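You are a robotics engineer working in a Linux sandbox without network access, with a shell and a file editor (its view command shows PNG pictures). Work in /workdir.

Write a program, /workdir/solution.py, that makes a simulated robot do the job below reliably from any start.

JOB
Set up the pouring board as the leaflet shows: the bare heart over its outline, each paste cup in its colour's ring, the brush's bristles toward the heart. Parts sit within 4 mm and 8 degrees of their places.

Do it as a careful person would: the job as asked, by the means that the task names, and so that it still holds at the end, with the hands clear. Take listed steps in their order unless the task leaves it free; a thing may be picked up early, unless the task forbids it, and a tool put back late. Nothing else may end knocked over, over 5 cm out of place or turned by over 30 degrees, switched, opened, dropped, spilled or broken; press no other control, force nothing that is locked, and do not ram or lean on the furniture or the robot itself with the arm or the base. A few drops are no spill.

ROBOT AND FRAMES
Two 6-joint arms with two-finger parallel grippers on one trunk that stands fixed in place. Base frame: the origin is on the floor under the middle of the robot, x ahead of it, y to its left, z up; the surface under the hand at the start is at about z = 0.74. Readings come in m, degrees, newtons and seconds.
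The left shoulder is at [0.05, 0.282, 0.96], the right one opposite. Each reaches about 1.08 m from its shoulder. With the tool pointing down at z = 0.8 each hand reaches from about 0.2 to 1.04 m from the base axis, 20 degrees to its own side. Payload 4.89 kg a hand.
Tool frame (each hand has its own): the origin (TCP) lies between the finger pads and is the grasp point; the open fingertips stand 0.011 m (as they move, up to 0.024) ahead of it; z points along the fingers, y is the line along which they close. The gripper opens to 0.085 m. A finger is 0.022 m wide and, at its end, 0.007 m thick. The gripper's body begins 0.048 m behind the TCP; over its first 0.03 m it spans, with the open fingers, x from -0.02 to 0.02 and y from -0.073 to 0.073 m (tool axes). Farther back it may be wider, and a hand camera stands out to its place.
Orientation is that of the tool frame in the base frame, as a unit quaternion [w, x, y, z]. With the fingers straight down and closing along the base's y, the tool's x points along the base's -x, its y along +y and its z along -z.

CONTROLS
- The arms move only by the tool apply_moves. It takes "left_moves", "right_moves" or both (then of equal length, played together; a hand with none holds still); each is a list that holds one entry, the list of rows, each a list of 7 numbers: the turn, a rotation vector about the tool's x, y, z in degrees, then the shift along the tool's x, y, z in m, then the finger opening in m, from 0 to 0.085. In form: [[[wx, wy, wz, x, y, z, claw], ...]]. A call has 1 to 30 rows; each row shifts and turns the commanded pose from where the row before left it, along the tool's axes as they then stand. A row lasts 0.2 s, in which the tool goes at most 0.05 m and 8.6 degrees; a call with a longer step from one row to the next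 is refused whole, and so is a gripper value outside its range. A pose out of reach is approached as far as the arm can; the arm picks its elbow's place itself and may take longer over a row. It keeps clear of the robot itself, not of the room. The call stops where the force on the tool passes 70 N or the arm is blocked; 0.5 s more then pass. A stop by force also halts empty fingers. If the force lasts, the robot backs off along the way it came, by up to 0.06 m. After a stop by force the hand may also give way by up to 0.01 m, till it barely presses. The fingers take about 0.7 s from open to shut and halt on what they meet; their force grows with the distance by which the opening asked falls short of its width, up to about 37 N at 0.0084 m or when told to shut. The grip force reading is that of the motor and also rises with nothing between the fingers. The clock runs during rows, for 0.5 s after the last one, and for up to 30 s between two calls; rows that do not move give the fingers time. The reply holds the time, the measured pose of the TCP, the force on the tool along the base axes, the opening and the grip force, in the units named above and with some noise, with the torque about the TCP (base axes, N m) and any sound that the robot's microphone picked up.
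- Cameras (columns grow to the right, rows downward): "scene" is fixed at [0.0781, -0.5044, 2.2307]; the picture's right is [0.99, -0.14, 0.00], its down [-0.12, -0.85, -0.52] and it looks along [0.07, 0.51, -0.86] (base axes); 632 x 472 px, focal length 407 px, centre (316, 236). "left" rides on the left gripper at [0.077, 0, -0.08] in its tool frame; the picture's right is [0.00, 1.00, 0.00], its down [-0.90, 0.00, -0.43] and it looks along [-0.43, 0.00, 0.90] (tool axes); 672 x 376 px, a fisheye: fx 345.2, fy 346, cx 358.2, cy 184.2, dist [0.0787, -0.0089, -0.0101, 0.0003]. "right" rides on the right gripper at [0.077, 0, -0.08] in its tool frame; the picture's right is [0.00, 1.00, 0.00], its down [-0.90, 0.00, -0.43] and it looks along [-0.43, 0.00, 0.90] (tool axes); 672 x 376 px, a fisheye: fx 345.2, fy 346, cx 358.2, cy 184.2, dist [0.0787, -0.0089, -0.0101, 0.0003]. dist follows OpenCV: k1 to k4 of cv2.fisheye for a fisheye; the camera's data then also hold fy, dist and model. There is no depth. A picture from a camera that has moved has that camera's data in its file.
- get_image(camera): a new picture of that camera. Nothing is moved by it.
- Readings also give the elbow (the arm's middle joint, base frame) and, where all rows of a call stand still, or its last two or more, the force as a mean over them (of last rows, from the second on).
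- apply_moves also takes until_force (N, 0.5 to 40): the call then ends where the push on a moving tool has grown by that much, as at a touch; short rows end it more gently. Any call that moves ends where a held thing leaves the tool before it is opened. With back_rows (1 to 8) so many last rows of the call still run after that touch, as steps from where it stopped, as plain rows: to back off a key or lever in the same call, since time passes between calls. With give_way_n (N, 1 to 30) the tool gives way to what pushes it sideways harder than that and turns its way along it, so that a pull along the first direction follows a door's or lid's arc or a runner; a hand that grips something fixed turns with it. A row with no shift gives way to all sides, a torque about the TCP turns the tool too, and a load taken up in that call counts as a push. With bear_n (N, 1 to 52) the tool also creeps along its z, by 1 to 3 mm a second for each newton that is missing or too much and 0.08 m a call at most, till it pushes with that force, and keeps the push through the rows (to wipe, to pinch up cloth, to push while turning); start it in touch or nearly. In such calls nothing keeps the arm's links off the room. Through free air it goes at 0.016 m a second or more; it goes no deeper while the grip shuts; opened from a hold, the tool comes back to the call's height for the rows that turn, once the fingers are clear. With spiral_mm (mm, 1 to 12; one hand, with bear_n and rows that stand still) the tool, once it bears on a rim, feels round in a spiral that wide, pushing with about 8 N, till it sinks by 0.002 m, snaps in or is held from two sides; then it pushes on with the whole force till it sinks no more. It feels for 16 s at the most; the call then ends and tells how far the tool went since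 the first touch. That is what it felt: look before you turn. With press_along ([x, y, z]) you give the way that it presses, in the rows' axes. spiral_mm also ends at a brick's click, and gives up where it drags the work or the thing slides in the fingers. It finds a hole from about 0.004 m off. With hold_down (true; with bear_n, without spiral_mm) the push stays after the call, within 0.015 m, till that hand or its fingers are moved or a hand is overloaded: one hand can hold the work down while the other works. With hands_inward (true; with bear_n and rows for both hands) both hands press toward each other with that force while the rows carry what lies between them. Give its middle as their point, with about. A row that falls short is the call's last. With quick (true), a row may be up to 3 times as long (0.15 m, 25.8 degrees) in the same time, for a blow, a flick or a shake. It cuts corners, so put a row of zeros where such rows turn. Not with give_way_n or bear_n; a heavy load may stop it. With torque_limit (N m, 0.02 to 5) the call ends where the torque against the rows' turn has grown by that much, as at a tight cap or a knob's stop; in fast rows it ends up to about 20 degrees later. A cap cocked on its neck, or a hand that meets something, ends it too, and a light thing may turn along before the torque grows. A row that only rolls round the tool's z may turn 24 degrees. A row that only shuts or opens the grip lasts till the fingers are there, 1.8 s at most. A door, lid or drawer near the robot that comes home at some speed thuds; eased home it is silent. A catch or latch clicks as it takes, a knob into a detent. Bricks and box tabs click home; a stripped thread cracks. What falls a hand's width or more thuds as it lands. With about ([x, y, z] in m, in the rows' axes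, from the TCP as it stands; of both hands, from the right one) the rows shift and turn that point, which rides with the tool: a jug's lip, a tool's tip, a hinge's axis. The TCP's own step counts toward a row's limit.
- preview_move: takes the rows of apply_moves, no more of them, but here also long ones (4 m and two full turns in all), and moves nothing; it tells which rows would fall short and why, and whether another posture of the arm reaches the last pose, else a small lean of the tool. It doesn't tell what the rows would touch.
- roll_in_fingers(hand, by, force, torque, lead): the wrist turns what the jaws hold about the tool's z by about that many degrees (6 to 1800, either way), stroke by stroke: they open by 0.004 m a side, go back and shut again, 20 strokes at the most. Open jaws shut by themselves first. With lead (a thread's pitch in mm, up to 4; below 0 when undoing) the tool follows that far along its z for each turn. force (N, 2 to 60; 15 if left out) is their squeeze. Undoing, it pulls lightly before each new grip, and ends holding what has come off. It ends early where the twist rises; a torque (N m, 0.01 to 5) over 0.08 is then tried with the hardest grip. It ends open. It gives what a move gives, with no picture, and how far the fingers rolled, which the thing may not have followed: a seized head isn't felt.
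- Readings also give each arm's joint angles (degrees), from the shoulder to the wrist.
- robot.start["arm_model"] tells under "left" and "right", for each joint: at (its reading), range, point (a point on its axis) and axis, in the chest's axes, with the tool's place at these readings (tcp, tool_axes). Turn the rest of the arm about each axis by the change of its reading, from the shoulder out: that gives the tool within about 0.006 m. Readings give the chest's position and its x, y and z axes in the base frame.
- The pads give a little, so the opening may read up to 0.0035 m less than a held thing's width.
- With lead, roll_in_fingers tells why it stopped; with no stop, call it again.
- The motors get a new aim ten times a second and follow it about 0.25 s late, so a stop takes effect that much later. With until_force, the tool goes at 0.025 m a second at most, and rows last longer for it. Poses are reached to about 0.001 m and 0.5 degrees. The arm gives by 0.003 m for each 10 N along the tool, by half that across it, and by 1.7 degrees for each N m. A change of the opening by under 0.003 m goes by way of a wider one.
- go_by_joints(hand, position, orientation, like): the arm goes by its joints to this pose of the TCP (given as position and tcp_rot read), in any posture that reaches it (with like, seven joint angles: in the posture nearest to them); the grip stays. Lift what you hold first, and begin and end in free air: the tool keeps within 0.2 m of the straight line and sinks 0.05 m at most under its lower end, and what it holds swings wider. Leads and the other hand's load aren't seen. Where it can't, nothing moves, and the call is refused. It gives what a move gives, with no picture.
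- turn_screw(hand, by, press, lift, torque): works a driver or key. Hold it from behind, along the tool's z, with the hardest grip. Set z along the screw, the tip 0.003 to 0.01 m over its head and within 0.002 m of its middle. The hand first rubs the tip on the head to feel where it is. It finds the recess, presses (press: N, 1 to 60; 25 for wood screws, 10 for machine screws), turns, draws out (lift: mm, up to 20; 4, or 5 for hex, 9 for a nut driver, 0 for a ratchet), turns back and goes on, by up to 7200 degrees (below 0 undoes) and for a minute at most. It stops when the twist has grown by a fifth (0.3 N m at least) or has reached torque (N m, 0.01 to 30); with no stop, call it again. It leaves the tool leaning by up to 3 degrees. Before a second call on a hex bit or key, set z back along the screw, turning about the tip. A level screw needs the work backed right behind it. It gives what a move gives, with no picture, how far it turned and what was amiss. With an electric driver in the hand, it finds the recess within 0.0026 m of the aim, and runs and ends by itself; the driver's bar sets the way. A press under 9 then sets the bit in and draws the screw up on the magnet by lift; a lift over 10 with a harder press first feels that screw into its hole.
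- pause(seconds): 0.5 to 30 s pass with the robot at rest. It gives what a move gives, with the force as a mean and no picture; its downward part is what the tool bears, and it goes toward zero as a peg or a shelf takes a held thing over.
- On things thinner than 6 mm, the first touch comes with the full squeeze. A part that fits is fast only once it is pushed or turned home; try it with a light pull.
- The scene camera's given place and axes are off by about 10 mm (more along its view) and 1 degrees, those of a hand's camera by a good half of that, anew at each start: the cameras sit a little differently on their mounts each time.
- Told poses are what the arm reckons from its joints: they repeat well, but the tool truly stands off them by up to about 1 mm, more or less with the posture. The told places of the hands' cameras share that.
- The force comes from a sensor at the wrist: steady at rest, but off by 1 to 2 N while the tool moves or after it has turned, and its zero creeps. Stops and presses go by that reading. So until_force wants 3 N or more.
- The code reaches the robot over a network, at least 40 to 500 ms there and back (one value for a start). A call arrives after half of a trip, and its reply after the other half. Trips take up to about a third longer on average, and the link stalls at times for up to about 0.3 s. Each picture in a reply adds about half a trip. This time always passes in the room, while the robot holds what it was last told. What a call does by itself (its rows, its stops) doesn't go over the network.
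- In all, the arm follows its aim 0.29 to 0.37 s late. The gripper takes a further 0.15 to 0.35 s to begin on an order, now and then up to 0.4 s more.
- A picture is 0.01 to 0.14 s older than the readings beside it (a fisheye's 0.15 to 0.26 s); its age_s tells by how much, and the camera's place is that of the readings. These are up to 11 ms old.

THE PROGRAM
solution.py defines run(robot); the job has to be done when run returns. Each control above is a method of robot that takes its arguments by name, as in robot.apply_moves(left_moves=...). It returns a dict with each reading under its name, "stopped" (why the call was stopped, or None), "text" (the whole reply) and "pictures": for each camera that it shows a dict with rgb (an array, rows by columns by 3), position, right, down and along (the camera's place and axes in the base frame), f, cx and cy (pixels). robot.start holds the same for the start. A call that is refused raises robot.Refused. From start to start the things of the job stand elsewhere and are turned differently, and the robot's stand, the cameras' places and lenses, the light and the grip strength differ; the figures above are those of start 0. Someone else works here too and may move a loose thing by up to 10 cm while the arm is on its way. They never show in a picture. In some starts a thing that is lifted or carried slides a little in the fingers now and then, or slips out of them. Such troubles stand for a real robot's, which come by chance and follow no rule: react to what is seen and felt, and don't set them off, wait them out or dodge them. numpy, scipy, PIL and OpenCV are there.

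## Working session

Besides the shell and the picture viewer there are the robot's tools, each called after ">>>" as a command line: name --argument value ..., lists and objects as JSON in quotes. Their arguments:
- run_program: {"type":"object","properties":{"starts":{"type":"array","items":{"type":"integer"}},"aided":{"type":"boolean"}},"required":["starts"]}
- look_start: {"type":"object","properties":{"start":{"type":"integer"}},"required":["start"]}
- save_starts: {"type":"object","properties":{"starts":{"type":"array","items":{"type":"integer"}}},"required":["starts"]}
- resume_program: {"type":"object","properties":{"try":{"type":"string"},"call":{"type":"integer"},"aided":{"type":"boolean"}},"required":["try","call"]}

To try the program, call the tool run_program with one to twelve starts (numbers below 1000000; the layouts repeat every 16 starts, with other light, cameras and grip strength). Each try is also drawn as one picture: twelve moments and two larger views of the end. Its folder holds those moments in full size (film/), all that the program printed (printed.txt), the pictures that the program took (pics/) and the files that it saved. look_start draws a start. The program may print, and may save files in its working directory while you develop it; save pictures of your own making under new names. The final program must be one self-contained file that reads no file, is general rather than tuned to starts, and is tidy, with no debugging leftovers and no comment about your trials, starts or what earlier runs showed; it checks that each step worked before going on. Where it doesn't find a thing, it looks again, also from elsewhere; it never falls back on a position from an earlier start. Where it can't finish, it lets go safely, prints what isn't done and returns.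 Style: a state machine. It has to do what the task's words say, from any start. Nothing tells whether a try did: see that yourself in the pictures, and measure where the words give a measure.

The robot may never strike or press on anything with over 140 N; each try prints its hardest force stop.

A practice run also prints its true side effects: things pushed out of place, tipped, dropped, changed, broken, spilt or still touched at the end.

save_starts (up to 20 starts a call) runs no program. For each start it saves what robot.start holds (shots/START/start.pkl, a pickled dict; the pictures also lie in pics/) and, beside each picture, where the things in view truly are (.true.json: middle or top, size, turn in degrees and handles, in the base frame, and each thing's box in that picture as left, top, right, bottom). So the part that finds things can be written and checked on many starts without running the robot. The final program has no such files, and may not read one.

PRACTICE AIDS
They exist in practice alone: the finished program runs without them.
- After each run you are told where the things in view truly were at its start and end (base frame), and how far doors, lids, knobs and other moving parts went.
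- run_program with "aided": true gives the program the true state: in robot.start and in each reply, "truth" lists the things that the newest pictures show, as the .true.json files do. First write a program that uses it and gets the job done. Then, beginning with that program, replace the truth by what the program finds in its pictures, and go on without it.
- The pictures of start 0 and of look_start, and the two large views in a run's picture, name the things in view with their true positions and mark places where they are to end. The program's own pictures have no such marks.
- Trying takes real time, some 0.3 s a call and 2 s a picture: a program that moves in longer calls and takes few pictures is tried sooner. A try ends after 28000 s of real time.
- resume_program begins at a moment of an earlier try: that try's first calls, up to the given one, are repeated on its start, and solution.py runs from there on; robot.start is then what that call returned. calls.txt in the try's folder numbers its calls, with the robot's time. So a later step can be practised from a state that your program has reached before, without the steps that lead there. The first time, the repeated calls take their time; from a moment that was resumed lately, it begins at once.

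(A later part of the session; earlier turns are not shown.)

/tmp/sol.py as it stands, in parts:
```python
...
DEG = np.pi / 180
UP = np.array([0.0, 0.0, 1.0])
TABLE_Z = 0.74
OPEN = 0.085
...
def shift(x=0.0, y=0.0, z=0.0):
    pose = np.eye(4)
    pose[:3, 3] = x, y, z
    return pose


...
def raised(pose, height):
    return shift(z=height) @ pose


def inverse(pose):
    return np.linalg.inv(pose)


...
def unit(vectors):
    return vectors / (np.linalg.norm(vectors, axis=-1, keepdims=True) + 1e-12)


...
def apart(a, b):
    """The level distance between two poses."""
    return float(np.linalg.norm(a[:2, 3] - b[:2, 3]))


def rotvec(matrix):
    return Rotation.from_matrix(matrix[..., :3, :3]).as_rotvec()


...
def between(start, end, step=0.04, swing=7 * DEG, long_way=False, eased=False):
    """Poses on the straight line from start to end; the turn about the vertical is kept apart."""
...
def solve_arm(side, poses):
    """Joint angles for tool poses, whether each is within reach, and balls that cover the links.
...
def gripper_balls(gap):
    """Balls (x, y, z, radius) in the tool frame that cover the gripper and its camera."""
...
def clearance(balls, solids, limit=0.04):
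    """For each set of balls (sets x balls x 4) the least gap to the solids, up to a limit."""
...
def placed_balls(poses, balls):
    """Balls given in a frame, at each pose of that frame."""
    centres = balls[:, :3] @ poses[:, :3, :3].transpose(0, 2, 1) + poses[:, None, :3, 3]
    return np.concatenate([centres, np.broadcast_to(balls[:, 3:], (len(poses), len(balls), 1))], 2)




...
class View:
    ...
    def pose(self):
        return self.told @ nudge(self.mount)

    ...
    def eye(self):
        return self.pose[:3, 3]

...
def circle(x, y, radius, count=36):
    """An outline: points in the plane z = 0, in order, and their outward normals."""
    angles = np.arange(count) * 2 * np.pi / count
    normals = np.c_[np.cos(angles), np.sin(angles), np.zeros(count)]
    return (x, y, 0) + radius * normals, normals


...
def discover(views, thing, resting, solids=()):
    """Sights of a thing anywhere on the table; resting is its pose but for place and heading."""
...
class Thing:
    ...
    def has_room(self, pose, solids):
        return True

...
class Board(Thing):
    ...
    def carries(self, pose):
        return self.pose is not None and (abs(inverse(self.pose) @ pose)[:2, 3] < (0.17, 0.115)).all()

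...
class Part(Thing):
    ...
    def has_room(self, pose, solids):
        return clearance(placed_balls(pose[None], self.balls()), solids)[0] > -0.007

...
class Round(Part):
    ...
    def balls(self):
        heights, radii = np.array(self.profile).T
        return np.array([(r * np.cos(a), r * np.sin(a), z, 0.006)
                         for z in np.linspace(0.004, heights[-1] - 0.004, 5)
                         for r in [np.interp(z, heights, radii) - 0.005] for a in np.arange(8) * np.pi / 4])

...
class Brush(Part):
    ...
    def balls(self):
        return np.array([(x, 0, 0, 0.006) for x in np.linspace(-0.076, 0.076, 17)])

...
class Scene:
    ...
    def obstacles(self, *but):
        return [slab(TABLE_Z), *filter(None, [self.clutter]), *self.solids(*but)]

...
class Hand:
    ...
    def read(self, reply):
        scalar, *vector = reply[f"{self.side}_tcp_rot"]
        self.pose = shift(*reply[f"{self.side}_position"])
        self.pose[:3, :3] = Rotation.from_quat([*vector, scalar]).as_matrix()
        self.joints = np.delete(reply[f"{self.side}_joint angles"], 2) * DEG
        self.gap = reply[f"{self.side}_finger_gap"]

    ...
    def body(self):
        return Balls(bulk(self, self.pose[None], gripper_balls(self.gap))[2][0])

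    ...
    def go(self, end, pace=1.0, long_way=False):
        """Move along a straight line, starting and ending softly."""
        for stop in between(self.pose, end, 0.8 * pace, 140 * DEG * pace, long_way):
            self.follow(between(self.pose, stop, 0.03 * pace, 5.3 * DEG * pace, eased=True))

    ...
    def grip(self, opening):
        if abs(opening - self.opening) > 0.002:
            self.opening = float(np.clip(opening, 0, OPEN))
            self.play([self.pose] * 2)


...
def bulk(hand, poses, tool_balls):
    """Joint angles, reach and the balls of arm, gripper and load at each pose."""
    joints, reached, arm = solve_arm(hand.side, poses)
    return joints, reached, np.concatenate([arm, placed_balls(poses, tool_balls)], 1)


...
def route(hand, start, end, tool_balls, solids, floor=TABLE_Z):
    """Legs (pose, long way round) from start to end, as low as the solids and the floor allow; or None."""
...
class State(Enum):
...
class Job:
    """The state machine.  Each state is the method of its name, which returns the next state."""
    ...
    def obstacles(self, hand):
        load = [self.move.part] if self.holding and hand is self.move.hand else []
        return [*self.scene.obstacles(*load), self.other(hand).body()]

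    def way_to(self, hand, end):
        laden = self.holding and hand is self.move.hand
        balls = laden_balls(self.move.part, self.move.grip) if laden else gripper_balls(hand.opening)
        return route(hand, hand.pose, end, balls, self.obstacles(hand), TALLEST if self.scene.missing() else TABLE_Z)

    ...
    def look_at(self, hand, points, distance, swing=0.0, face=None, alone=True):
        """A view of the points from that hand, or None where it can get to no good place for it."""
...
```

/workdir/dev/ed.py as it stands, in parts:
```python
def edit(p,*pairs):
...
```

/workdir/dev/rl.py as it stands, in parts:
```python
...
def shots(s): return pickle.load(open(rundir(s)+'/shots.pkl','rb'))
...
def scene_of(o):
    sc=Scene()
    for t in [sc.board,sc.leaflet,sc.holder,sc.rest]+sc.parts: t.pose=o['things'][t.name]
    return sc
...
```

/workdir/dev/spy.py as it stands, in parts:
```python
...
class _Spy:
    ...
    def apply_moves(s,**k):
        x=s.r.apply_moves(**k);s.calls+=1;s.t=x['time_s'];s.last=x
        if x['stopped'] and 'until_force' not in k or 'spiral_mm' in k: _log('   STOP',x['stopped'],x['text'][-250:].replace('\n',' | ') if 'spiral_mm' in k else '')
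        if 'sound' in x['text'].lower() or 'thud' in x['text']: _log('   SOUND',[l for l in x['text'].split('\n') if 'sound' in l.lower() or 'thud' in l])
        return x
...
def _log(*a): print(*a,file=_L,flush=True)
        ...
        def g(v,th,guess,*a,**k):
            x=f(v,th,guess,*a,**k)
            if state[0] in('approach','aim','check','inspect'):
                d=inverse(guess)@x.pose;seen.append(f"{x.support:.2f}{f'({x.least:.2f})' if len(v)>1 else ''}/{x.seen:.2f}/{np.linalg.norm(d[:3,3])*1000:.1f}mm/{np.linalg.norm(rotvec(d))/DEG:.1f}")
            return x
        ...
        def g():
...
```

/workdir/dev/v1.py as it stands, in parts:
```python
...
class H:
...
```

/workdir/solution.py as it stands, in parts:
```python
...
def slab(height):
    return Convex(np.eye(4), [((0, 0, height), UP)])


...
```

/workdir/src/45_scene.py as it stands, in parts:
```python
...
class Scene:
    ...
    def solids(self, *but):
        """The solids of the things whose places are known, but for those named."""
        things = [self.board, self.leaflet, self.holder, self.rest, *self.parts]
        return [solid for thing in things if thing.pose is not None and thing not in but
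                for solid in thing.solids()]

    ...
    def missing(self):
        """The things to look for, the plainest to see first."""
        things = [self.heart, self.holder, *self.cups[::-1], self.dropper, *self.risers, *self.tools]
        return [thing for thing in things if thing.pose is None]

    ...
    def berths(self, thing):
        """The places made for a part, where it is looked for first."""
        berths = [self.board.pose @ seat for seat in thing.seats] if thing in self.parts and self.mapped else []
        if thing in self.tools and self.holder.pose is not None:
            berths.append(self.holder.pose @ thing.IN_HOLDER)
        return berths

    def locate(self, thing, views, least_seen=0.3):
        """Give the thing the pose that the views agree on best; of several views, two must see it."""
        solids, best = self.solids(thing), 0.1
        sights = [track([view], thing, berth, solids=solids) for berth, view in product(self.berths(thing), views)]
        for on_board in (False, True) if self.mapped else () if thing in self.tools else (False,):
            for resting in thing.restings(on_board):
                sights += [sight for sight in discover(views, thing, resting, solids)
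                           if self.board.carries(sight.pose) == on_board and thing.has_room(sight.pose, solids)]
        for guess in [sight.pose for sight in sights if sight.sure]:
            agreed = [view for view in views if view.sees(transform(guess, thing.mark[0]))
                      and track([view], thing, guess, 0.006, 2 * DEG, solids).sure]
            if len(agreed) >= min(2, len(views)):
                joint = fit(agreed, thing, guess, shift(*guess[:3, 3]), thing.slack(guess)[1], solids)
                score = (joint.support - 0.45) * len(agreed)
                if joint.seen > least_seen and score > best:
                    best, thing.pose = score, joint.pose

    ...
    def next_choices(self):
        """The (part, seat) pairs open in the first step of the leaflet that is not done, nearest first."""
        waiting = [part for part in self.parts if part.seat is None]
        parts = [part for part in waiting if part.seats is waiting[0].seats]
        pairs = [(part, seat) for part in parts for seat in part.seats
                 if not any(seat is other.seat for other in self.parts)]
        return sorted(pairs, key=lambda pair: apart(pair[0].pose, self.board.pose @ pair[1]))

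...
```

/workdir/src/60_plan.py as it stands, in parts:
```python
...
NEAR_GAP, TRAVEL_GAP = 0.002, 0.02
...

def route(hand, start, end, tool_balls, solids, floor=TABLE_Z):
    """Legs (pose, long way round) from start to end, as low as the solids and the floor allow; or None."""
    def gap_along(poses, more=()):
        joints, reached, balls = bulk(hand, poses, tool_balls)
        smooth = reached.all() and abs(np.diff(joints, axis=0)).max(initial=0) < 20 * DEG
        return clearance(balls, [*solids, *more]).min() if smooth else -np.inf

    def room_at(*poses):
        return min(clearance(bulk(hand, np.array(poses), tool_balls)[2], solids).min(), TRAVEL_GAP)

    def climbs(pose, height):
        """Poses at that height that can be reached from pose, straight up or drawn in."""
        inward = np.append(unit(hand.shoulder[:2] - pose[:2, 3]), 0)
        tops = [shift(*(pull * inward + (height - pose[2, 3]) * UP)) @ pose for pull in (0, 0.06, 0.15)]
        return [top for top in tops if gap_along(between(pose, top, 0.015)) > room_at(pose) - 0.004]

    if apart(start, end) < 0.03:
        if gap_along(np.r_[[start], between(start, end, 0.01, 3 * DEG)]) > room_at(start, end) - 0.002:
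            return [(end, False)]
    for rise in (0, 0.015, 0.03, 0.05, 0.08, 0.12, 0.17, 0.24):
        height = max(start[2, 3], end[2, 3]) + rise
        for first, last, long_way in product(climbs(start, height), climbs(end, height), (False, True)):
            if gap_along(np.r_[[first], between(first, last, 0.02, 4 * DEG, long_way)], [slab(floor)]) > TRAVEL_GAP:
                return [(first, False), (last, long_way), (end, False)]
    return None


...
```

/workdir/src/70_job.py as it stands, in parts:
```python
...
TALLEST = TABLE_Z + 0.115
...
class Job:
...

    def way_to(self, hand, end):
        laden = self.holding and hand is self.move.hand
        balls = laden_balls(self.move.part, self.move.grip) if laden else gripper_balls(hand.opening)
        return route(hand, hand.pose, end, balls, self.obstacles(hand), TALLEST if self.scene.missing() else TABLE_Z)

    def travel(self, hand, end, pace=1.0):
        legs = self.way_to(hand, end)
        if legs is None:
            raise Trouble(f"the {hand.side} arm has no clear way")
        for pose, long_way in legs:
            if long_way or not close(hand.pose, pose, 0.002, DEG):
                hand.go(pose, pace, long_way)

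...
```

View /workdir/v/a.png

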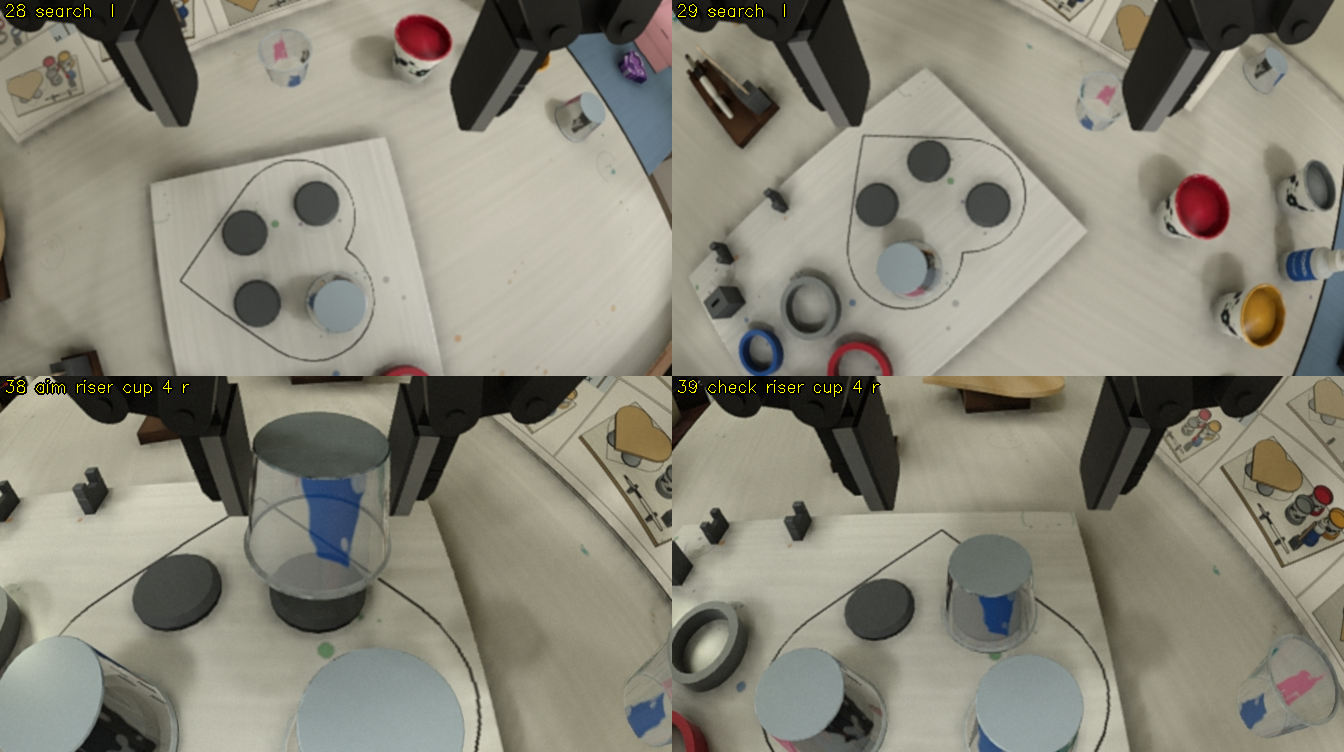

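```bash
cd /workdir; cat dev/pv.py dev/ed.py dev/build.py dev/t6.py dev/v1.py dev/probe.py; cat runs/017_start83/calls.txt | sed -n 88,98p | cut -c1-300
```

```text
import build,time,sys,pickle
from data import load
from show import sheet
globals().update(build.module().__dict__)
np.set_printoptions(precision=3,suppress=True,linewidth=170)
class FH:
    def __init__(s,side): s.side=side;s.mount=np.zeros(6)
def mkviews(views,mounts=None):
    hands={n:FH(n) for n in('left','right')};out=[]
    if mounts:
        for n in hands: hands[n].mount[:]=mounts[n]
    for o in views:
        h=hands[o['side']]
        if 'read' in o:
            r=o['read'];q=r[h.side+'_tcp_rot'];h.pose=shift(*r[h.side+'_position']);h.pose[:3,:3]=Rotation.from_quat([*q[1:],q[0]]).as_matrix();h.gap=r[h.side+'_finger_gap']
        else: h.pose,h.gap=o['pose'],o['gap']
        v=View(o['pic'],h);v.rgb=o['pic']['rgb'];v.tag=o['tag'];v.side=h.side;v.truth=o.get('truth');out.append(v)
    return hands,out
def overlay(v,items,scale=1,crop=None):
    im=cv2.resize(np.ascontiguousarray(v.rgb[:,:,::-1]),None,fx=scale,fy=scale,interpolation=cv2.INTER_CUBIC)
    for th,pose in items:
        e=edges_in(v,th,pose);u=(v.project(e[:,:3])+.5)*scale-.5
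        for p,w in zip(u,e[:,10]): cv2.circle(im,(int(p[0]*16),int(p[1]*16)),14,(0,255,0) if w>0.4 else (255,0,255),-1,cv2.LINE_AA,4)
    if crop:
        c=np.clip(u.mean(0),crop//2,np.array(im.shape[1::-1])-crop//2).astype(int);im=im[c[1]-crop//2:c[1]+crop//2,c[0]-crop//2:c[0]+crop//2]
    return im[::-1,::-1]
def truepose(t):
    n=t['name'];c=np.array(t['centre']);y=t['yaw']*DEG
    if 'leaflet' in n: return Leaflet('leaflet'),level(*c[:2],0.74,y)@shift(y=-0.098)
    if n=='pouring board': return Board('board'),level(*c[:2],BOARD_Z,y)
    z=t['foot_top_z'][0]
    for k,f,zz in (('riser',lambda:Riser('riser'),z),('paste',lambda:PasteCup(n.split()[0]),z),('dropper',lambda:Dropper('dropper'),z),('plywood',lambda:Heart('heart',[]),c[2]+0.0005),('dabbing',lambda:Brush('brush'),c[2]),('stir stick',lambda:Stick('stick'),z),('brush holder',lambda:Holder('holder'),z)):
        if k in n: return f(),level(*c[:2],zz,y)
    return None,None
def edit(p,*pairs):
    p='/workdir/src/'+p if '/' not in p else p
    t=open(p).read()
    for a,b in pairs:
        if isinstance(a,tuple):
            i=t.index(a[0]);j=t.index(a[1],i) if a[1] else len(t);t=t[:i]+b+t[j:]
        else:
            assert a in t,a
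            t=t.replace(a,b)
    open(p,'w').write(t)
import glob,sys,types
def text(extra=(),skip=()):
    t=''.join(open(f).read() for f in sorted(glob.glob('/workdir/src/*.py')) if not any(s in f for s in skip))
    return t+''.join('\n\n'+open(f).read() for f in extra)
def module(extra=(),skip=()):
    m=types.ModuleType('sol');sys.modules['sol']=m;open('/tmp/sol.py','w').write(text(extra,skip));exec(compile(text(extra,skip),'/tmp/sol.py','exec'),m.__dict__);return m
if __name__=='__main__':
    open('/workdir/solution.py','w').write(text(sys.argv[1:]))
# tracking statistics per kind of part on logged runs
from rl import *
import os,collections
R=collections.defaultdict(lambda:([],[]));rng=np.random.default_rng(0)
kinds=sys.argv[2].split(',') if len(sys.argv)>2 else None
for d in sorted(glob.glob('/workdir/runs/'+sys.argv[1])):
    d=os.path.basename(d)
    if d=='012_start35': continue
    O=shots(d)
    for i,o in enumerate(O):
        st,*nm=o['tag'].split()
        if st not in('approach','check','inspect') or not o['truth']: continue
        if kinds and st!='inspect' and not any(k in o['tag'] for k in kinds): continue
        v=mk(o)
        for t in v.things:
            if not isinstance(t,Part) or kinds and not any(k in t.name for k in kinds): continue
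            if st=='inspect' and isinstance(t,Riser): continue
            if st!='inspect' and not(t.name.split()[0] in o['tag'] and np.linalg.norm(t.pose[:3,3]-o['pose'][:3,3])<0.22): continue
            sol=[s for u in v.things if u is not t for s in u.solids()]
            if isinstance(t,Stick): t.pose=o['things']['stir stick']
            s=track([v],t,shift(*rng.normal(0,0.0015,2),0)@t.pose,solids=sol);k=t.name.split()[0]
            if s.seen>0.15: R[k][0].append((s.support,s.seen,apart(s.pose,t.pose)*1000,int(d.split('start')[1]),i))
            s=track([v],t,shift(*rng.uniform(0.03,0.07)*unit(np.r_[rng.normal(0,1,2),0]))@t.pose,solids=sol)
            if s.seen>0.15: R[k][1].append(s.support)
for k,(p,n) in R.items():
    p=np.array(p)
    print(k,len(p),'pos',np.percentile(p[:,0],[0,2,5,20,50]),'err',np.percentile(p[:,2],[50,90,98,100]),'neg',np.percentile(n,[50,90,98,100]))
    print('   worst',[(int(a[3]),int(a[4]),float(round(a[0],2))) for a in p[np.argsort(p[:,0])[:5]]],[(int(a[3]),int(a[4]),float(round(a[2],1))) for a in p[np.argsort(-p[:,2])[:3]]])
from rl import *
import os
class H:
    def __init__(s,side,pose=None,gap=OPEN):
        s.side=side;sg=1 if side=='left' else -1;s.shoulder=SHOULDER*[1,sg,1];s.home=pointing((0.42,0.52*sg,1.08));s.pose=s.home if pose is None else pose;s.gap=gap
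    body=Hand.body
def case(d,tag='aim stir stick'):
    O=shots(d);I=[i for i,o in enumerate(O) if o['tag']==tag]
    if not I: return
    o=O[I[0]];sc=scene_of(o);st=sc.tools[1];h=H(o['side'],o['pose'],o['gap']);g=H('left' if o['side']=='right' else 'right')
    sol=[*sc.obstacles(),h.body()];P=vantages(g,st.outline(),0.28,0,st.face(),sol,[]);out=[]
    for p in P[:8]:
        eye=transform(p,CAMERA);ok=route(g,g.pose,p,gripper_balls(OPEN),sol) is not None
        out.append(f"{abs(unit(eye-st.outline().mean(0))@st.face()):.2f}{'+' if ok else '-'}")
    print(d[-2:],h.side,len(P),*out)
if __name__=='__main__':
    for d in sorted(glob.glob('/workdir/runs/01[4-9]*')): case(os.path.basename(d))
np.set_printoptions(precision=3,suppress=True,linewidth=200)
def run(robot):
    r,l=Hand(robot,'right'),Hand(robot,'left')
    print('left',l.pose,l.joints/DEG,'right',r.pose[:3,3],r.joints/DEG,solve_arm('right',r.pose[None])[0]/DEG)
    print(robot.start['text'][:900])
    l.gap=0.007;print(clearance(bulk(r,r.pose[None],gripper_balls(OPEN))[2],[l.body()],0.3))
    A=bulk(r,r.pose[None],gripper_balls(OPEN))[2][0];B=l.body().balls;D=cdist(A[:,:3],B[:,:3])-A[:,3:]-B[:,3];i,j=np.unravel_index(D.argmin(),D.shape);print(i,j,A[i],B[j])
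    for d in ([0,0,-0.05],[0.05,0,0],[-0.05,0,0],[0,0.05,0]):
        v=r.pose[:3,:3].T@d
        print(d,robot.preview_move(right_moves=[[[0,0,0,*map(float,v),0.085]]])['text'][:400])
88 215.7 s apply_moves
89 215.9 s get_image
90 218.7 s apply_moves
91 220.3 s apply_moves
92 222.0 s apply_moves
93 225.7 s apply_moves
94 227.5 s apply_moves
95 229.7 s apply_moves
96 231.9 s apply_moves
97 236.1 s apply_moves
98 240.3 s apply_moves
```

```bash
cd /workdir/runs; for d in 012_start33 013_start40 013_start42 014_start58 015_start72; do echo == $d; grep -B4 -A5 "left the tool\|slipped" $d/log.txt | cut -c1-170 | grep -v "^  approach\|STOP\|  aim\|set_down"; done; echo; for d in 017*; do echo $d $(grep -A6 "plan.*stir stick" $d/log.txt | grep "check" | cut -c1-200); done
```

```text
== 012_start33
search c268 v61 t596 cpu0 2 views
plan c268 v61 t596 cpu1 red paste cup left lean 0,0 cost 0.5  from [ 0.56  -0.239  0.74 ]
  grasp c280 v64 t627 cpu0 gap 0.054
!! carry c282 v64 Trouble('the left arm fell short (stopped in row 14 (left hand): the held thing left the tool; the commanded pose is now the measured one)') err [ 0.1 -
recover c284 v64 t637 cpu0 
search c293 v67 t663 cpu1 3 views
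plan c293 v67 t663 cpu1 red paste cup left lean 0,0 cost 0.5  from [ 0.662 -0.136  0.74 ]
  grasp c306 v70 t695 cpu0 gap 0.0536
== 013_start40
  check c283 v67 t553 cpu0 err [-0.5  0.4 -0. ] tilt 0.0/18 yaw -0.1 seat True off 2.2 0.80/0.94/2.2mm/0.1 B[-0.4  0.2]
plan c283 v67 t553 cpu0 stir stick left lean 3,0 cost 0.2  from [0.521 0.324 0.752]
  grasp c294 v70 t569 cpu0 gap 0.0
!! carry c294 v70 Trouble('the stir stick has slipped out of the fingers') err [-1.3  2.  -0. ] tilt 1.4/2 yaw 0.2
recover c296 v70 t573 cpu0 
search c301 v72 t582 cpu25 2 views
plan c301 v72 t582 cpu0 stir stick left lean 5,0 cost 0.3  from [0.522 0.322 0.752]
  grasp c311 v75 t623 cpu0 gap 0.002
== 013_start42
search c41 v16 t91 cpu15 16 views
plan c41 v16 t91 cpu2 riser cup 1 left lean 0,0 cost 0.1  from [ 0.533 -0.028  0.74 ]
  grasp c52 v19 t133 cpu0 gap 0.0458
!! carry c55 v19 Trouble('the left arm fell short (stopped in row 1 (left hand): the held thing left the tool; the commanded pose is now the measured one)') err [-0.4  0.
recover c57 v19 t142 cpu0 
search c62 v21 t153 cpu1 2 views
plan c62 v21 t153 cpu2 riser cup 1 left lean 0,0 cost 0.1  from [0.559 0.163 0.74 ]
  grasp c72 v24 t170 cpu0 gap 0.0455
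== 014_start58
  check c191 v46 t437 cpu0 err [ 0.7 -0.6  0.5] tilt 0.0/0 seat True off 0.5 B[0.2 0.5] 0.97/0.94/0.5mm/0.0
plan c191 v46 t437 cpu1 gold paste cup right lean 0,0 cost 0.3  from [ 0.582 -0.338  0.74 ]
  grasp c204 v49 t469 cpu0 gap 0.054
!! carry c206 v49 Trouble('the right arm fell short (stopped in row 11 (right hand): the held thing left the tool; the commanded pose is now the measured one)') err [-0.4
recover c208 v49 t478 cpu0 
search c213 v51 t487 cpu1 2 views
plan c213 v51 t487 cpu2 gold paste cup right lean 0,0 cost 0.2  from [ 0.642 -0.195  0.74 ]
  grasp c224 v54 t509 cpu0 gap 0.0545
== 015_start72
  check c202 v50 t399 cpu0 err [-0.7 -0.3  0.5] tilt 0.0/0 seat True off 0.6 B[-0.4 -0.1] 0.98/0.94/0.6mm/0.0
plan c202 v50 t399 cpu1 gold paste cup left lean 0,0 cost 0.1  from [ 0.595 -0.177  0.74 ]
  grasp c213 v53 t417 cpu0 gap 0.0544
!! carry c215 v53 Trouble('the left arm fell short (stopped in row 8 (left hand): the held thing left the tool; the commanded pose is now the measured one)') err [-1.1 -1
recover c217 v53 t424 cpu0 
search c224 v55 t442 cpu1 2 views
plan c224 v55 t442 cpu2 gold paste cup left lean 0,0 cost 0.2  from [ 0.61  -0.162  0.74 ]
  grasp c237 v58 t471 cpu0 gap 0.0461
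!! carry c237 v58 Trouble('the gold paste cup has slipped out of the fingers') err [-0.7 -1.2  0.5] tilt 0.0/0
recover c239 v58 t474 cpu0 
search c246 v60 t491 cpu1 2 views
plan c246 v60 t491 cpu2 gold paste cup left lean 0,0 cost 0.2  from [ 0.61  -0.167  0.74 ]
  grasp c259 v63 t520 cpu0 gap 0.0541

017_start100 check c339 v79 t814 cpu0 err [-1.2 1. -0. ] tilt 2.2/2 yaw -0.8 seat True off 1.5 B[ 0.1 -0. ] 0.73(0.54)/0.73/1.2mm/2.2
017_start101 check c319 v73 t699 cpu0 err [ 0.5 -0.1 -0.1] tilt 3.5/3 yaw 0.0 seat True off 2.3 B[ 0.3 -0.3] 0.98(0.97)/0.66/1.2mm/3.5
017_start73 check c327 v74 t640 cpu1 err [ 1.6 -0.7 -0.2] tilt 4.3/5 yaw -0.1 seat False off 4.0 B[0.8 0.6] 0.95(0.94)/0.66/1.2mm/4.8 B[0.8 0.6] 0.67(0.46)/0.66/1.4mm/1.8 check c360 v81 t700 cpu0 err [ 0.7 0.4 -0. ] tilt 1.7/1 yaw 0.1 seat True off 1.5 B[0.9 0.4] 0.95(0.91)/0.66/0.6mm/1.7
017_start76 check c321 v73 t645 cpu0 err [-0.9 0.7 -0. ] tilt 1.7/2 yaw -179.5 seat True off 2.0 B[-0.2 -0.1] 0.90(0.86)/0.66/0.4mm/1.7
017_start77 check c322 v74 t687 cpu0 err [ 0.4 0.3 -0.1] tilt 3.6/4 yaw -0.3 seat True off 2.4 B[0.4 0.4] 0.97(0.96)/0.73/1.2mm/3.6
017_start83
017_start88 check c316 v74 t640 cpu1 err [-0.5 -0. -0.1] tilt 3.7/5 yaw -0.2 seat False off 3.3 B[ 0.2 -0.3] 0.97(0.96)/0.73/1.1mm/4.4 B[ 0.2 -0.3] 0.70(0.56)/0.66/0.9mm/0.9 check c346 v81 t700 cpu0 err [ 0.2 -0.5 -0.1] tilt 3.3/4 yaw -0.0 seat True off 2.8 B[-0.2 -0.2] 0.91(0.84)/0.66/0.7mm/3.3
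017_start90 check c334 v77 t792 cpu0 err [-0.2 -0.3 -0. ] tilt 2.3/2 yaw -1.0 seat True off 1.6 B[0.3 0.4] 0.84(0.76)/0.66/0.7mm/2.3
017_start91 check c311 v73 t787 cpu0 err [ 0.5 -1.1 -0. ] tilt 1.2/2 yaw 0.1 seat True off 2.8 B[0.5 0.1] 0.85(0.84)/0.75/1.7mm/1.2
017_start92 check c396 v85 t850 cpu0 err [ 0.4 0.1 -0. ] tilt 1.9/2 yaw 179.5 seat True off 1.9 B[-0.3 0.3] 0.97(0.96)/0.66/0.1mm/1.9
017_start94 check c331 v77 t656 cpu0 err [-0.2 0.1 -0. ] tilt 2.2/2 yaw 179.4 seat True off 1.1 B[-0. 0.4] 0.95(0.94)/0.66/1.1mm/2.2
017_start95 check c366 v82 t779 cpu0 err [-0.7 0.7 -0.1] tilt 2.8/3 yaw 0.2 seat True off 2.5 B[-0.3 -0. ] 0.70(0.48)/0.66/0.9mm/2.8
```

```bash
cd /workdir/runs; grep -B8 -A12 "no clear way" 017_start92/log.txt | cut -c1-220; grep -A8 "plan.*stir stick" 017_start77/log.txt | cut -c1-250;  grep -A8 "plan.*stir stick" 017_start91/log.txt | cut -c1-250
```

```text
  approach c116 v34 t260 cpu0 err [0.7 0.8 0. ] tilt 0.0/0 0.85/1.00/0.7mm/0.0 0.92/1.00/0.2mm/0.0 0.93/1.00/0.5mm/0.0
  grasp c118 v34 t264 cpu0 gap 0.0448
  aim c122 v35 t272 cpu0 err [ 0.5  1.  -0.2] tilt 0.2/1 B[-0.   0.4] 0.93/0.58/0.3mm/0.0
  set_down c128 v35 t282 cpu0  feel True [ 0.4 -0.3 -0.1]
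  check c129 v36 t282 cpu0 err [ 0.9  0.6 -0. ] tilt 0.0/0 seat True off 0.6 B[0.1 0.8] 0.90/1.00/0.6mm/0.0
plan c129 v36 t282 cpu2 heart left lean 54,66 cost 3.5  from [0.854 0.431 0.775]
  approach c141 v39 t315 cpu0 err [ 2.5 -0.6  0.5] tilt 0.0/0 yaw 0.5 1.00/0.85/1.1mm/0.1 1.00/0.71/0.5mm/0.2 0.98/0.66/0.1mm/0.2
  grasp c144 v39 t322 cpu0 gap 0.0066
!! aim c152 v40 Trouble('the right arm has no clear way') err [ 0.9 -6.7  3.9] tilt 15.7/16 yaw 0.1
recover c152 v40 t341 cpu0 
  aim c162 v41 t370 cpu0 err [0.3 1.2 0.6] tilt 28.1/28 yaw -1.7 B[0. 0.] 0.89/0.83/8.9mm/1.4
  set_down c169 v41 t385 cpu0  feel False [ 0.2 -0.2  0.8]
  check c174 v42 t397 cpu0 err [1.3 0.5 0.5] tilt 0.0/0 yaw 0.2 seat False off 1.0 B[0.2 0.3] 1.00/1.00/1.0mm/1.8
plan c174 v42 t397 cpu2 heart left lean 60,66 cost 3.5  from [0.854 0.43  0.775]
  approach c184 v45 t420 cpu0 err [2.2 0.2 0.5] tilt 0.0/0 yaw 0.3 0.99/0.85/0.9mm/0.1 0.99/0.72/0.5mm/0.2 0.97/0.64/1.1mm/0.0
  grasp c187 v45 t427 cpu0 gap 0.0066
  aim c196 v46 t453 cpu1 err [ 0.4 -6.5  2.7] tilt 16.0/16 yaw -1.4 B[0. 0.] 0.82/0.83/0.4mm/1.7
  set_down c203 v46 t467 cpu0  feel False [ 0.1 -0.1  0.3]
  check c209 v48 t479 cpu0 err [0.1 0.3 0.5] tilt 0.0/0 yaw 0.4 seat False off 6.9 B[ 0.1 -0. ] 0.98/1.00/6.8mm/1.0 B[-0.1  0.1] 0.96/1.00/0.4mm/0.1
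plan c209 v48 t479 cpu3 heart left lean 66,66 cost 2.1  from [0.58  0.124 0.797]
  approach c218 v51 t500 cpu0 err [-0.2  2.   0.5] tilt 0.0/0 yaw 0.6 0.89/0.79/1.7mm/0.2 0.80/0.72/0.2mm/0.3 0.87/0.59/0.3mm/0.0
plan c289 v67 t622 cpu0 stir stick left lean 0,0 cost 1.1  from [0.56  0.346 0.752]
  approach c298 v70 t636 cpu0 err [-0.   2.2 -0. ] tilt 1.6/2 yaw 0.2 0.99/0.66/0.5mm/3.5 0.99/0.66/0.0mm/0.4 1.00/0.66/0.1mm/1.6
  grasp c300 v70 t640 cpu0 gap 0.002
  aim c310 v72 t662 cpu1 err [-0.2 -0.  -0.1] tilt 1.8/3 yaw -0.4 B[0.  0.2] 0.96(0.92)/0.51/0.7mm/1.4
  set_down c317 v72 t678 cpu0  feel True [-0.4 -0.4 -0.3]
  check c322 v74 t687 cpu0 err [ 0.4  0.3 -0.1] tilt 3.6/4 yaw -0.3 seat True off 2.4 B[0.4 0.4] 0.97(0.96)/0.73/1.2mm/3.6
plan c322 v74 t687 cpu0 
inspect c333 v76 t717 cpu1  B[ 0.3 -0.2] 1.00/1.00/0.5mm/0.1 B[-0.4  0. ] 0.97/0.93/0.5mm/0.0 B[-0.4  0. ] 0.97/0.92/0.5mm/0.0 B[-0.4  0. ] 0.99/0.92/0.4mm/0.0 B[-0.4  0. ] 0.64/1.00/1.2mm/0.0 B[-0.4  0. ] 0.82/0.78/0.9mm/0.2 B[-0.4  0. ] 0.97/0.69/0
  finish c335 v76 t724 cpu0 
plan c279 v66 t702 cpu0 stir stick left lean 0,0 cost 1.0  from [0.674 0.327 0.752]
  approach c287 v69 t720 cpu0 err [-0.4 -0.3 -0.1] tilt 2.4/3 yaw 0.5 0.47/0.66/0.9mm/1.8 0.99/0.66/1.4mm/1.0 0.96/0.66/2.3mm/2.0
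  grasp c289 v69 t726 cpu0 gap 0.002
  aim c299 v71 t757 cpu1 err [ 1.  -1.1 -0.7] tilt 2.3/2 yaw 179.9 B[0.5 0.1] 0.97(0.92)/0.46/2.2mm/2.3
  set_down c306 v71 t775 cpu0  feel True [ 0.2  0.1 -0.2]
  check c311 v73 t787 cpu0 err [ 0.5 -1.1 -0. ] tilt 1.2/2 yaw 0.1 seat True off 2.8 B[0.5 0.1] 0.85(0.84)/0.75/1.7mm/1.2
plan c311 v73 t787 cpu0 
inspect c321 v75 t820 cpu1  B[ 0.1 -0.3] 0.98/0.89/0.2mm/0.2 B[ 0.1 -0.3] 0.96/1.00/0.8mm/0.0 B[ 0.4 -0.2] 0.75/0.97/0.6mm/0.0 B[ 0.4 -0.2] 0.94/0.93/0.4mm/0.0 B[ 0.1 -0.3] 0.60/1.00/1.0mm/0.0 B[ 0.1 -0.3] 0.83/0.91/0.3mm/0.4 B[ 0.1 -0.3] 0.91/0.67/0
  finish c323 v75 t828 cpu0 
```

```bash
cd /workdir/runs; grep -H "not where it was" 01[1-7]*/printed.txt | cut -c1-120; sed -n 1,200p ../dev/show.py | head -30
```

```text
011_start22/printed.txt:APPROACH: the riser cup 3 is not where it was
012_start32/printed.txt:APPROACH: the silver paste cup is not where it was
012_start32/printed.txt:APPROACH: the silver paste cup is not where it was
012_start32/printed.txt:APPROACH: the silver paste cup is not where it was
012_start32/printed.txt:APPROACH: the silver paste cup is not where it was
012_start32/printed.txt:APPROACH: the silver paste cup is not where it was
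012_start32/printed.txt:APPROACH: the silver paste cup is not where it was
012_start32/printed.txt:APPROACH: the silver paste cup is not where it was
012_start33/printed.txt:APPROACH: the red paste cup is not where it was
012_start36/printed.txt:APPROACH: the gold paste cup is not where it was
012_start37/printed.txt:APPROACH: the riser cup 2 is not where it was
012_start37/printed.txt:APPROACH: the riser cup 1 is not where it was
012_start37/printed.txt:APPROACH: the riser cup 1 is not where it was
012_start37/printed.txt:APPROACH: the riser cup 1 is not where it was
012_start37/printed.txt:APPROACH: the riser cup 1 is not where it was
012_start37/printed.txt:APPROACH: the riser cup 1 is not where it was
012_start37/printed.txt:APPROACH: the riser cup 4 is not where it was
012_start37/printed.txt:APPROACH: the riser cup 4 is not where it was
013_start41/printed.txt:APPROACH: the silver paste cup is not where it was
013_start41/printed.txt:APPROACH: the gold paste cup is not where it was
013_start42/printed.txt:APPROACH: the dropper is not where it was
013_start43/printed.txt:APPROACH: the silver paste cup is not where it was
013_start45/printed.txt:APPROACH: the dropper is not where it was
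013_start47/printed.txt:APPROACH: the silver paste cup is not where it was
013_start47/printed.txt:APPROACH: the red paste cup is not where it was
013_start47/printed.txt:APPROACH: the red paste cup is not where it was
013_start47/printed.txt:APPROACH: the red paste cup is not where it was
013_start47/printed.txt:APPROACH: the red paste cup is not where it was
015_start65/printed.txt:APPROACH: the riser cup 2 is not where it was
015_start72/printed.txt:APPROACH: the riser cup 3 is not where it was
017_start83/printed.txt:APPROACH: the riser cup 1 is not where it was
017_start90/printed.txt:APPROACH: the riser cup 1 is not where it was
017_start94/printed.txt:APPROACH: the riser cup 1 is not where it was
017_start95/printed.txt:APPROACH: the riser cup 1 is not where it was
import pickle,cv2,numpy as np,sys
def sheet(ims,cols=2,scale=1,path='/workdir/v/a.png',labels=None):
    out=[]
    for i,im in enumerate(ims):
        im=cv2.resize(np.ascontiguousarray(im),None,fx=scale,fy=scale,interpolation=cv2.INTER_CUBIC if scale>=1 else cv2.INTER_AREA)
        if im.ndim==2: im=cv2.cvtColor(im,cv2.COLOR_GRAY2BGR)
        if labels: cv2.putText(im,str(labels[i]),(4,16),0,0.55,(0,0,0),3);cv2.putText(im,str(labels[i]),(4,16),0,0.55,(0,255,255),1)
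        out.append(im)
    h=max(i.shape[0] for i in out);w=max(i.shape[1] for i in out)
    out=[cv2.copyMakeBorder(i,0,h-i.shape[0],0,w-i.shape[1],0) for i in out]
    while len(out)%cols: out.append(np.zeros_like(out[0]))
    cv2.imwrite(path,np.vstack([np.hstack(out[i:i+cols]) for i in range(0,len(out),cols)]))
if __name__=='__main__':
    o=pickle.load(open(sys.argv[1],'rb'));idx=eval(sys.argv[2]);
    sheet([o[i]['pic']['rgb'][::-1,::-1,::-1] for i in idx],int(sys.argv[3]),float(sys.argv[4]),sys.argv[5],[f"{i} {o[i]['tag']}" for i in idx])
```

```bash
cd /workdir/dev; cat > p1.py <<'E'
from v1 import *
O=shots(92);o=O[39];print(o['tag'],o['side'],o['pose'],o['tool'])
sc=scene_of(o);sc.heart.pose=o['things']['heart']
h=H('left',o['tool'],0.0066);g=H('right',o['pose'])
sol=[*sc.obstacles(),h.body()]
print(solve_arm('right',g.pose[None])[:2],np.degrees(solve_arm('right',g.pose[None])[0]))
print([round(clearance(bulk(g,g.pose[None],gripper_balls(OPEN))[2],[s],0.2)[0],3) for s in sol])
print(route(g,g.pose,g.home,gripper_balls(OPEN),sol) is not None,route(g,g.home,g.pose,gripper_balls(OPEN),sol) is not None)
for rise in (0,0.03,0.08,0.12):
    a=raised(g.pose,max(0,1.08-g.pose[2,3])+rise);b=raised(g.home,a[2,3]-1.08)
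    for P in (between(g.pose,a,0.015),between(a,b,0.02,4*DEG)):
        j,r,B=bulk(g,P,gripper_balls(OPEN));print(rise,r.all(),abs(np.diff(j,axis=0)).max(initial=0)/DEG,clearance(B,sol).min())
E
python p1.py
```

```text
aim heart right [[-0.594 -0.731  0.337  0.411]
 [-0.635  0.683  0.361 -0.047]
 [-0.494  0.001 -0.87   0.97 ]
 [ 0.     0.     0.     1.   ]] [[-0.995 -0.028 -0.092  0.599]
 [-0.096  0.269  0.958  0.053]
 [-0.002  0.963 -0.271  0.864]
 [ 0.     0.     0.     1.   ]]
(array([[ 0.466, -0.048,  2.314,  2.755,  1.399, -0.31 ]]), array([ True])) [[ 26.721  -2.741 132.562 157.847  80.143 -17.739]]
[np.float64(0.2), np.float64(0.2), np.float64(0.2), np.float64(0.2), np.float64(0.2), np.float64(0.2), np.float64(0.2), np.float64(0.2), np.float64(0.2), np.float64(0.2), np.float64(0.2), np.float64(0.2), np.float64(0.2), np.float64(0.2), np.float64(0.2), np.float64(0.2), np.float64(0.2), np.float64(0.2), np.float64(0.2), np.float64(0.2), np.float64(0.2), np.float64(0.2), np.float64(0.171), np.float64(0.199), np.float64(0.2), np.float64(0.2), np.float64(0.2), np.float64(0.2), np.float64(0.2), np.float64(0.2), np.float64(0.2), np.float64(0.2), np.float64(0.2), np.float64(0.2), np.float64(0.029)]
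False False
0 True 2.6453167272815015 -0.0030914682609144775
0 True 3.052353630529806 0.01202731135360769
0.03 True 2.6919089338689166 -0.0032124642463877764
0.03 True 3.052353630529806 0.013987978092083804
0.08 True 2.806367025809096 -0.0033479317234009973
0.08 True 3.052353630529806 0.031423085977020294
0.12 True 2.7616958358162766 -0.0033225474335073155
0.12 True 3.052353630529806 0.04
```

```bash
cd /workdir/dev; cat >> p1.py <<'E'
print('----')
inward = np.append(unit(g.shoulder[:2] - g.pose[:2, 3]), 0)
for rise in (0,0.03,0.08):
  for pull in (0.06,0.15):
    a=shift(*(pull*inward+(1.08+rise-g.pose[2,3])*UP))@g.pose;b=raised(g.home,a[2,3]-1.08)
    for P in (between(g.pose,a,0.015),between(a,b,0.02,4*DEG)):
        j,r,B=bulk(g,P,gripper_balls(OPEN));print(rise,pull,r.all(),abs(np.diff(j,axis=0)).max(initial=0)/DEG,clearance(B,sol).min())
E
python p1.py | sed -n '/----/,$p'
```

```text
----
0 0.06 True 2.753740812027987 0.016504418870247943
0 0.06 True 3.153086724276045 0.03717014702584346
0 0.15 False 3.798719047221992 0.028019207813424825
0 0.15 False 3.4741439619268135 0.04
0.03 0.06 True 2.702215130503008 0.011673150177182894
0.03 0.06 True 3.153086724276045 0.03879988425135714
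0.03 0.15 False 3.650854835285967 0.026766411189594448
0.03 0.15 False 3.4741439619268135 0.04
0.08 0.06 True 2.784287783720336 0.006910531826707346
0.08 0.06 True 3.153086724276045 0.04
0.08 0.15 False 3.1593476928568864 0.024144732854933827
0.08 0.15 False 3.4741439619268135 0.04
```

```bash
cd /workdir; cat > dev/drop.py <<'E'
_rng=np.random.default_rng(int(_t.time()))
def _carry(self):
    m=self.move;hand,part=m.hand,m.part
    legs=self.way_to(hand,raised(m.leave.grasp,part.lift))
    hand.go(legs[0][0],0.8)
    P=between(hand.pose,legs[1][0],0.024,4.2*DEG,legs[1][1],eased=True)[:28];n=max(3,int(len(P)*_rng.uniform(0.35,0.85)))
    rows=[]
    for k,(a,b) in enumerate(zip([hand.pose,*P],P[:n+2])):
        c=inverse(a)@b;rows.append([float(v) for v in (*rotvec(c)/DEG,*c[:3,3],hand.opening if k<n-1 else min(OPEN,m.grip.width+0.02))])
    hand.opening=rows[-1][-1];hand.read(self.robot.apply_moves(**{hand.side+'_moves':[rows]}))
    at=hand.pose@inverse(m.grip.pose);self.holding=False;part.pose=at
    hand.go(raised(hand.pose,0.06));x,y=at[:2,3];keep=part.pose;part.pose=None
    around=circle(x,y,0.08,8)[0]+(TABLE_Z+0.05)*UP
    hands=sorted(self.hands,key=lambda h:abs(h.shoulder[1]-y));T={}
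    for swing in (0,60,-60):
        if self.look_at(hands[0],around,0.28,swing*DEG) or self.look_at(hands[1],around,0.28):
            T.update({(t['name'],*t['centre']):t for t in self.robot.truth if 'size' in t})
    key={'riser':'riser','heart':'plywood','brush':'dabbing','stir':'stir','dropper':'dropper'}.get(part.name.split()[0],part.name)
    c=[t for t in T.values() if key in t['name'] and not any(np.linalg.norm(p.pose[:2,3]-t['centre'][:2])<0.012 for p in self.scene.risers if p is not part and p.pose is not None)]
    if c:
        t=min(c,key=lambda t:np.linalg.norm(t['centre'][:2]-at[:2,3]));keep=shift(*t['centre'][:2],t['foot_top_z'][0])
        _log('DROP',part.name,'from',at[:3,3],'to',t['centre'],'tilt',t['tilt'],t['foot_top_z'],'dist %.0f'%(1000*apart(keep,at)))
    else: _log('DROP',part.name,'from',at[:3,3],'not seen')
    part.pose=keep;part.seat=np.eye(4);self.move=None
    return State.PLAN
Job.carry=_carry
_plan=Job.plan
def _plan2(self):
    self.scene.heart.seat=np.eye(4)
    if not self.scene.next_choices(): return State.FINISH
    s=_plan(self)
    if s is State.FINISH: self.scene.next_choices()[0][0].seat=np.eye(4);return State.PLAN
    return s
Job.plan=_plan2
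E
python - <<'E'
import sys;sys.path.insert(0,'dev')
from ed import edit
edit('45_scene.py',("""                sights += [sight for sight in discover(views, thing, resting, solids)
                           if self.board.carries(sight.pose) == on_board and thing.has_room(sight.pose, solids)]
        for guess in [sight.pose for sight in sights if sight.sure]:""","""                sights += [sight for sight in discover(views, thing, resting, solids)
                           if self.board.carries(sight.pose) == on_board]
        for guess in [sight.pose for sight in sights if sight.sure and thing.has_room(sight.pose, solids)]:"""))
E
cd dev; python - <<'E'
from rl import *
O=shots(83);sc=scene_of(O[20])
for t in sc.parts:
    if t in sc.risers and t is not sc.risers[0]: continue
    P=sc.board.pose@t.seats[1 if t in sc.risers else 0]
    print(t.name,clearance(placed_balls(P[None],t.balls()),sc.board.solids())[0], clearance(placed_balls(t.pose[None],t.balls()),sc.solids(t))[0])
E
```

```text
riser cup 1 -0.0020000000000039934 0.04
heart 0.03441940550287481 -0.0015000000000034942
silver paste cup -0.009999999999999998 0.0393032815297839
gold paste cup -0.009999999999999998 0.04
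red paste cup -0.009999999999999998 0.04
dropper -0.009999999999999998 0.03870087347135337
brush -0.007999999999998003 -0.009991959384413435
stir stick -0.01599999999998996 -0.014894429269903248
```

```bash
cd /workdir; python - <<'E'
import sys;sys.path.insert(0,'dev')
from ed import edit
edit('45_scene.py',("""                           if self.board.carries(sight.pose) == on_board]
        for guess in [sight.pose for sight in sights if sight.sure and thing.has_room(sight.pose, solids)]:""","""                           if self.board.carries(sight.pose) == on_board and thing.has_room(sight.pose, solids)]
        for guess in [sight.pose for sight in sights if sight.sure]:"""),
('"""The places made for a part, where it is looked for first."""','"""The free places made for a part, where it is looked for first."""'),
("""            berths.append(self.holder.pose @ thing.IN_HOLDER)
        return berths
""","""            berths.append(self.holder.pose @ thing.IN_HOLDER)
        return [berth for berth in berths if thing.has_room(berth, self.solids(thing, self.board, self.holder))]
"""))
edit('60_plan.py',("def route(hand, start, end, tool_balls, solids, floor=TABLE_Z):","def route(hand, start, end, tool_balls, solids, floor=TABLE_Z, gap=TRAVEL_GAP):"),
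("solids).min(), TRAVEL_GAP)","solids).min(), gap)"),
("[slab(floor)]) > TRAVEL_GAP:","[slab(floor)]) > gap:"))
edit('70_job.py',("def way_to(self, hand, end):","def way_to(self, hand, end, gap=TRAVEL_GAP):"),
("""        return route(hand, hand.pose, end, balls, self.obstacles(hand), TALLEST if self.scene.missing() else TABLE_Z)
""","""        floor = TALLEST if self.scene.missing() else TABLE_Z
        return route(hand, hand.pose, end, balls, self.obstacles(hand), floor, gap)
"""),
("        legs = self.way_to(hand, end)\n","        legs = self.way_to(hand, end) or self.way_to(hand, end, TRAVEL_GAP / 2)\n"))
E
python dev/build.py dev/spy.py dev/drop.py; python -c "import ast;ast.parse(open('solution.py').read())"
```

```text
(no output)
```

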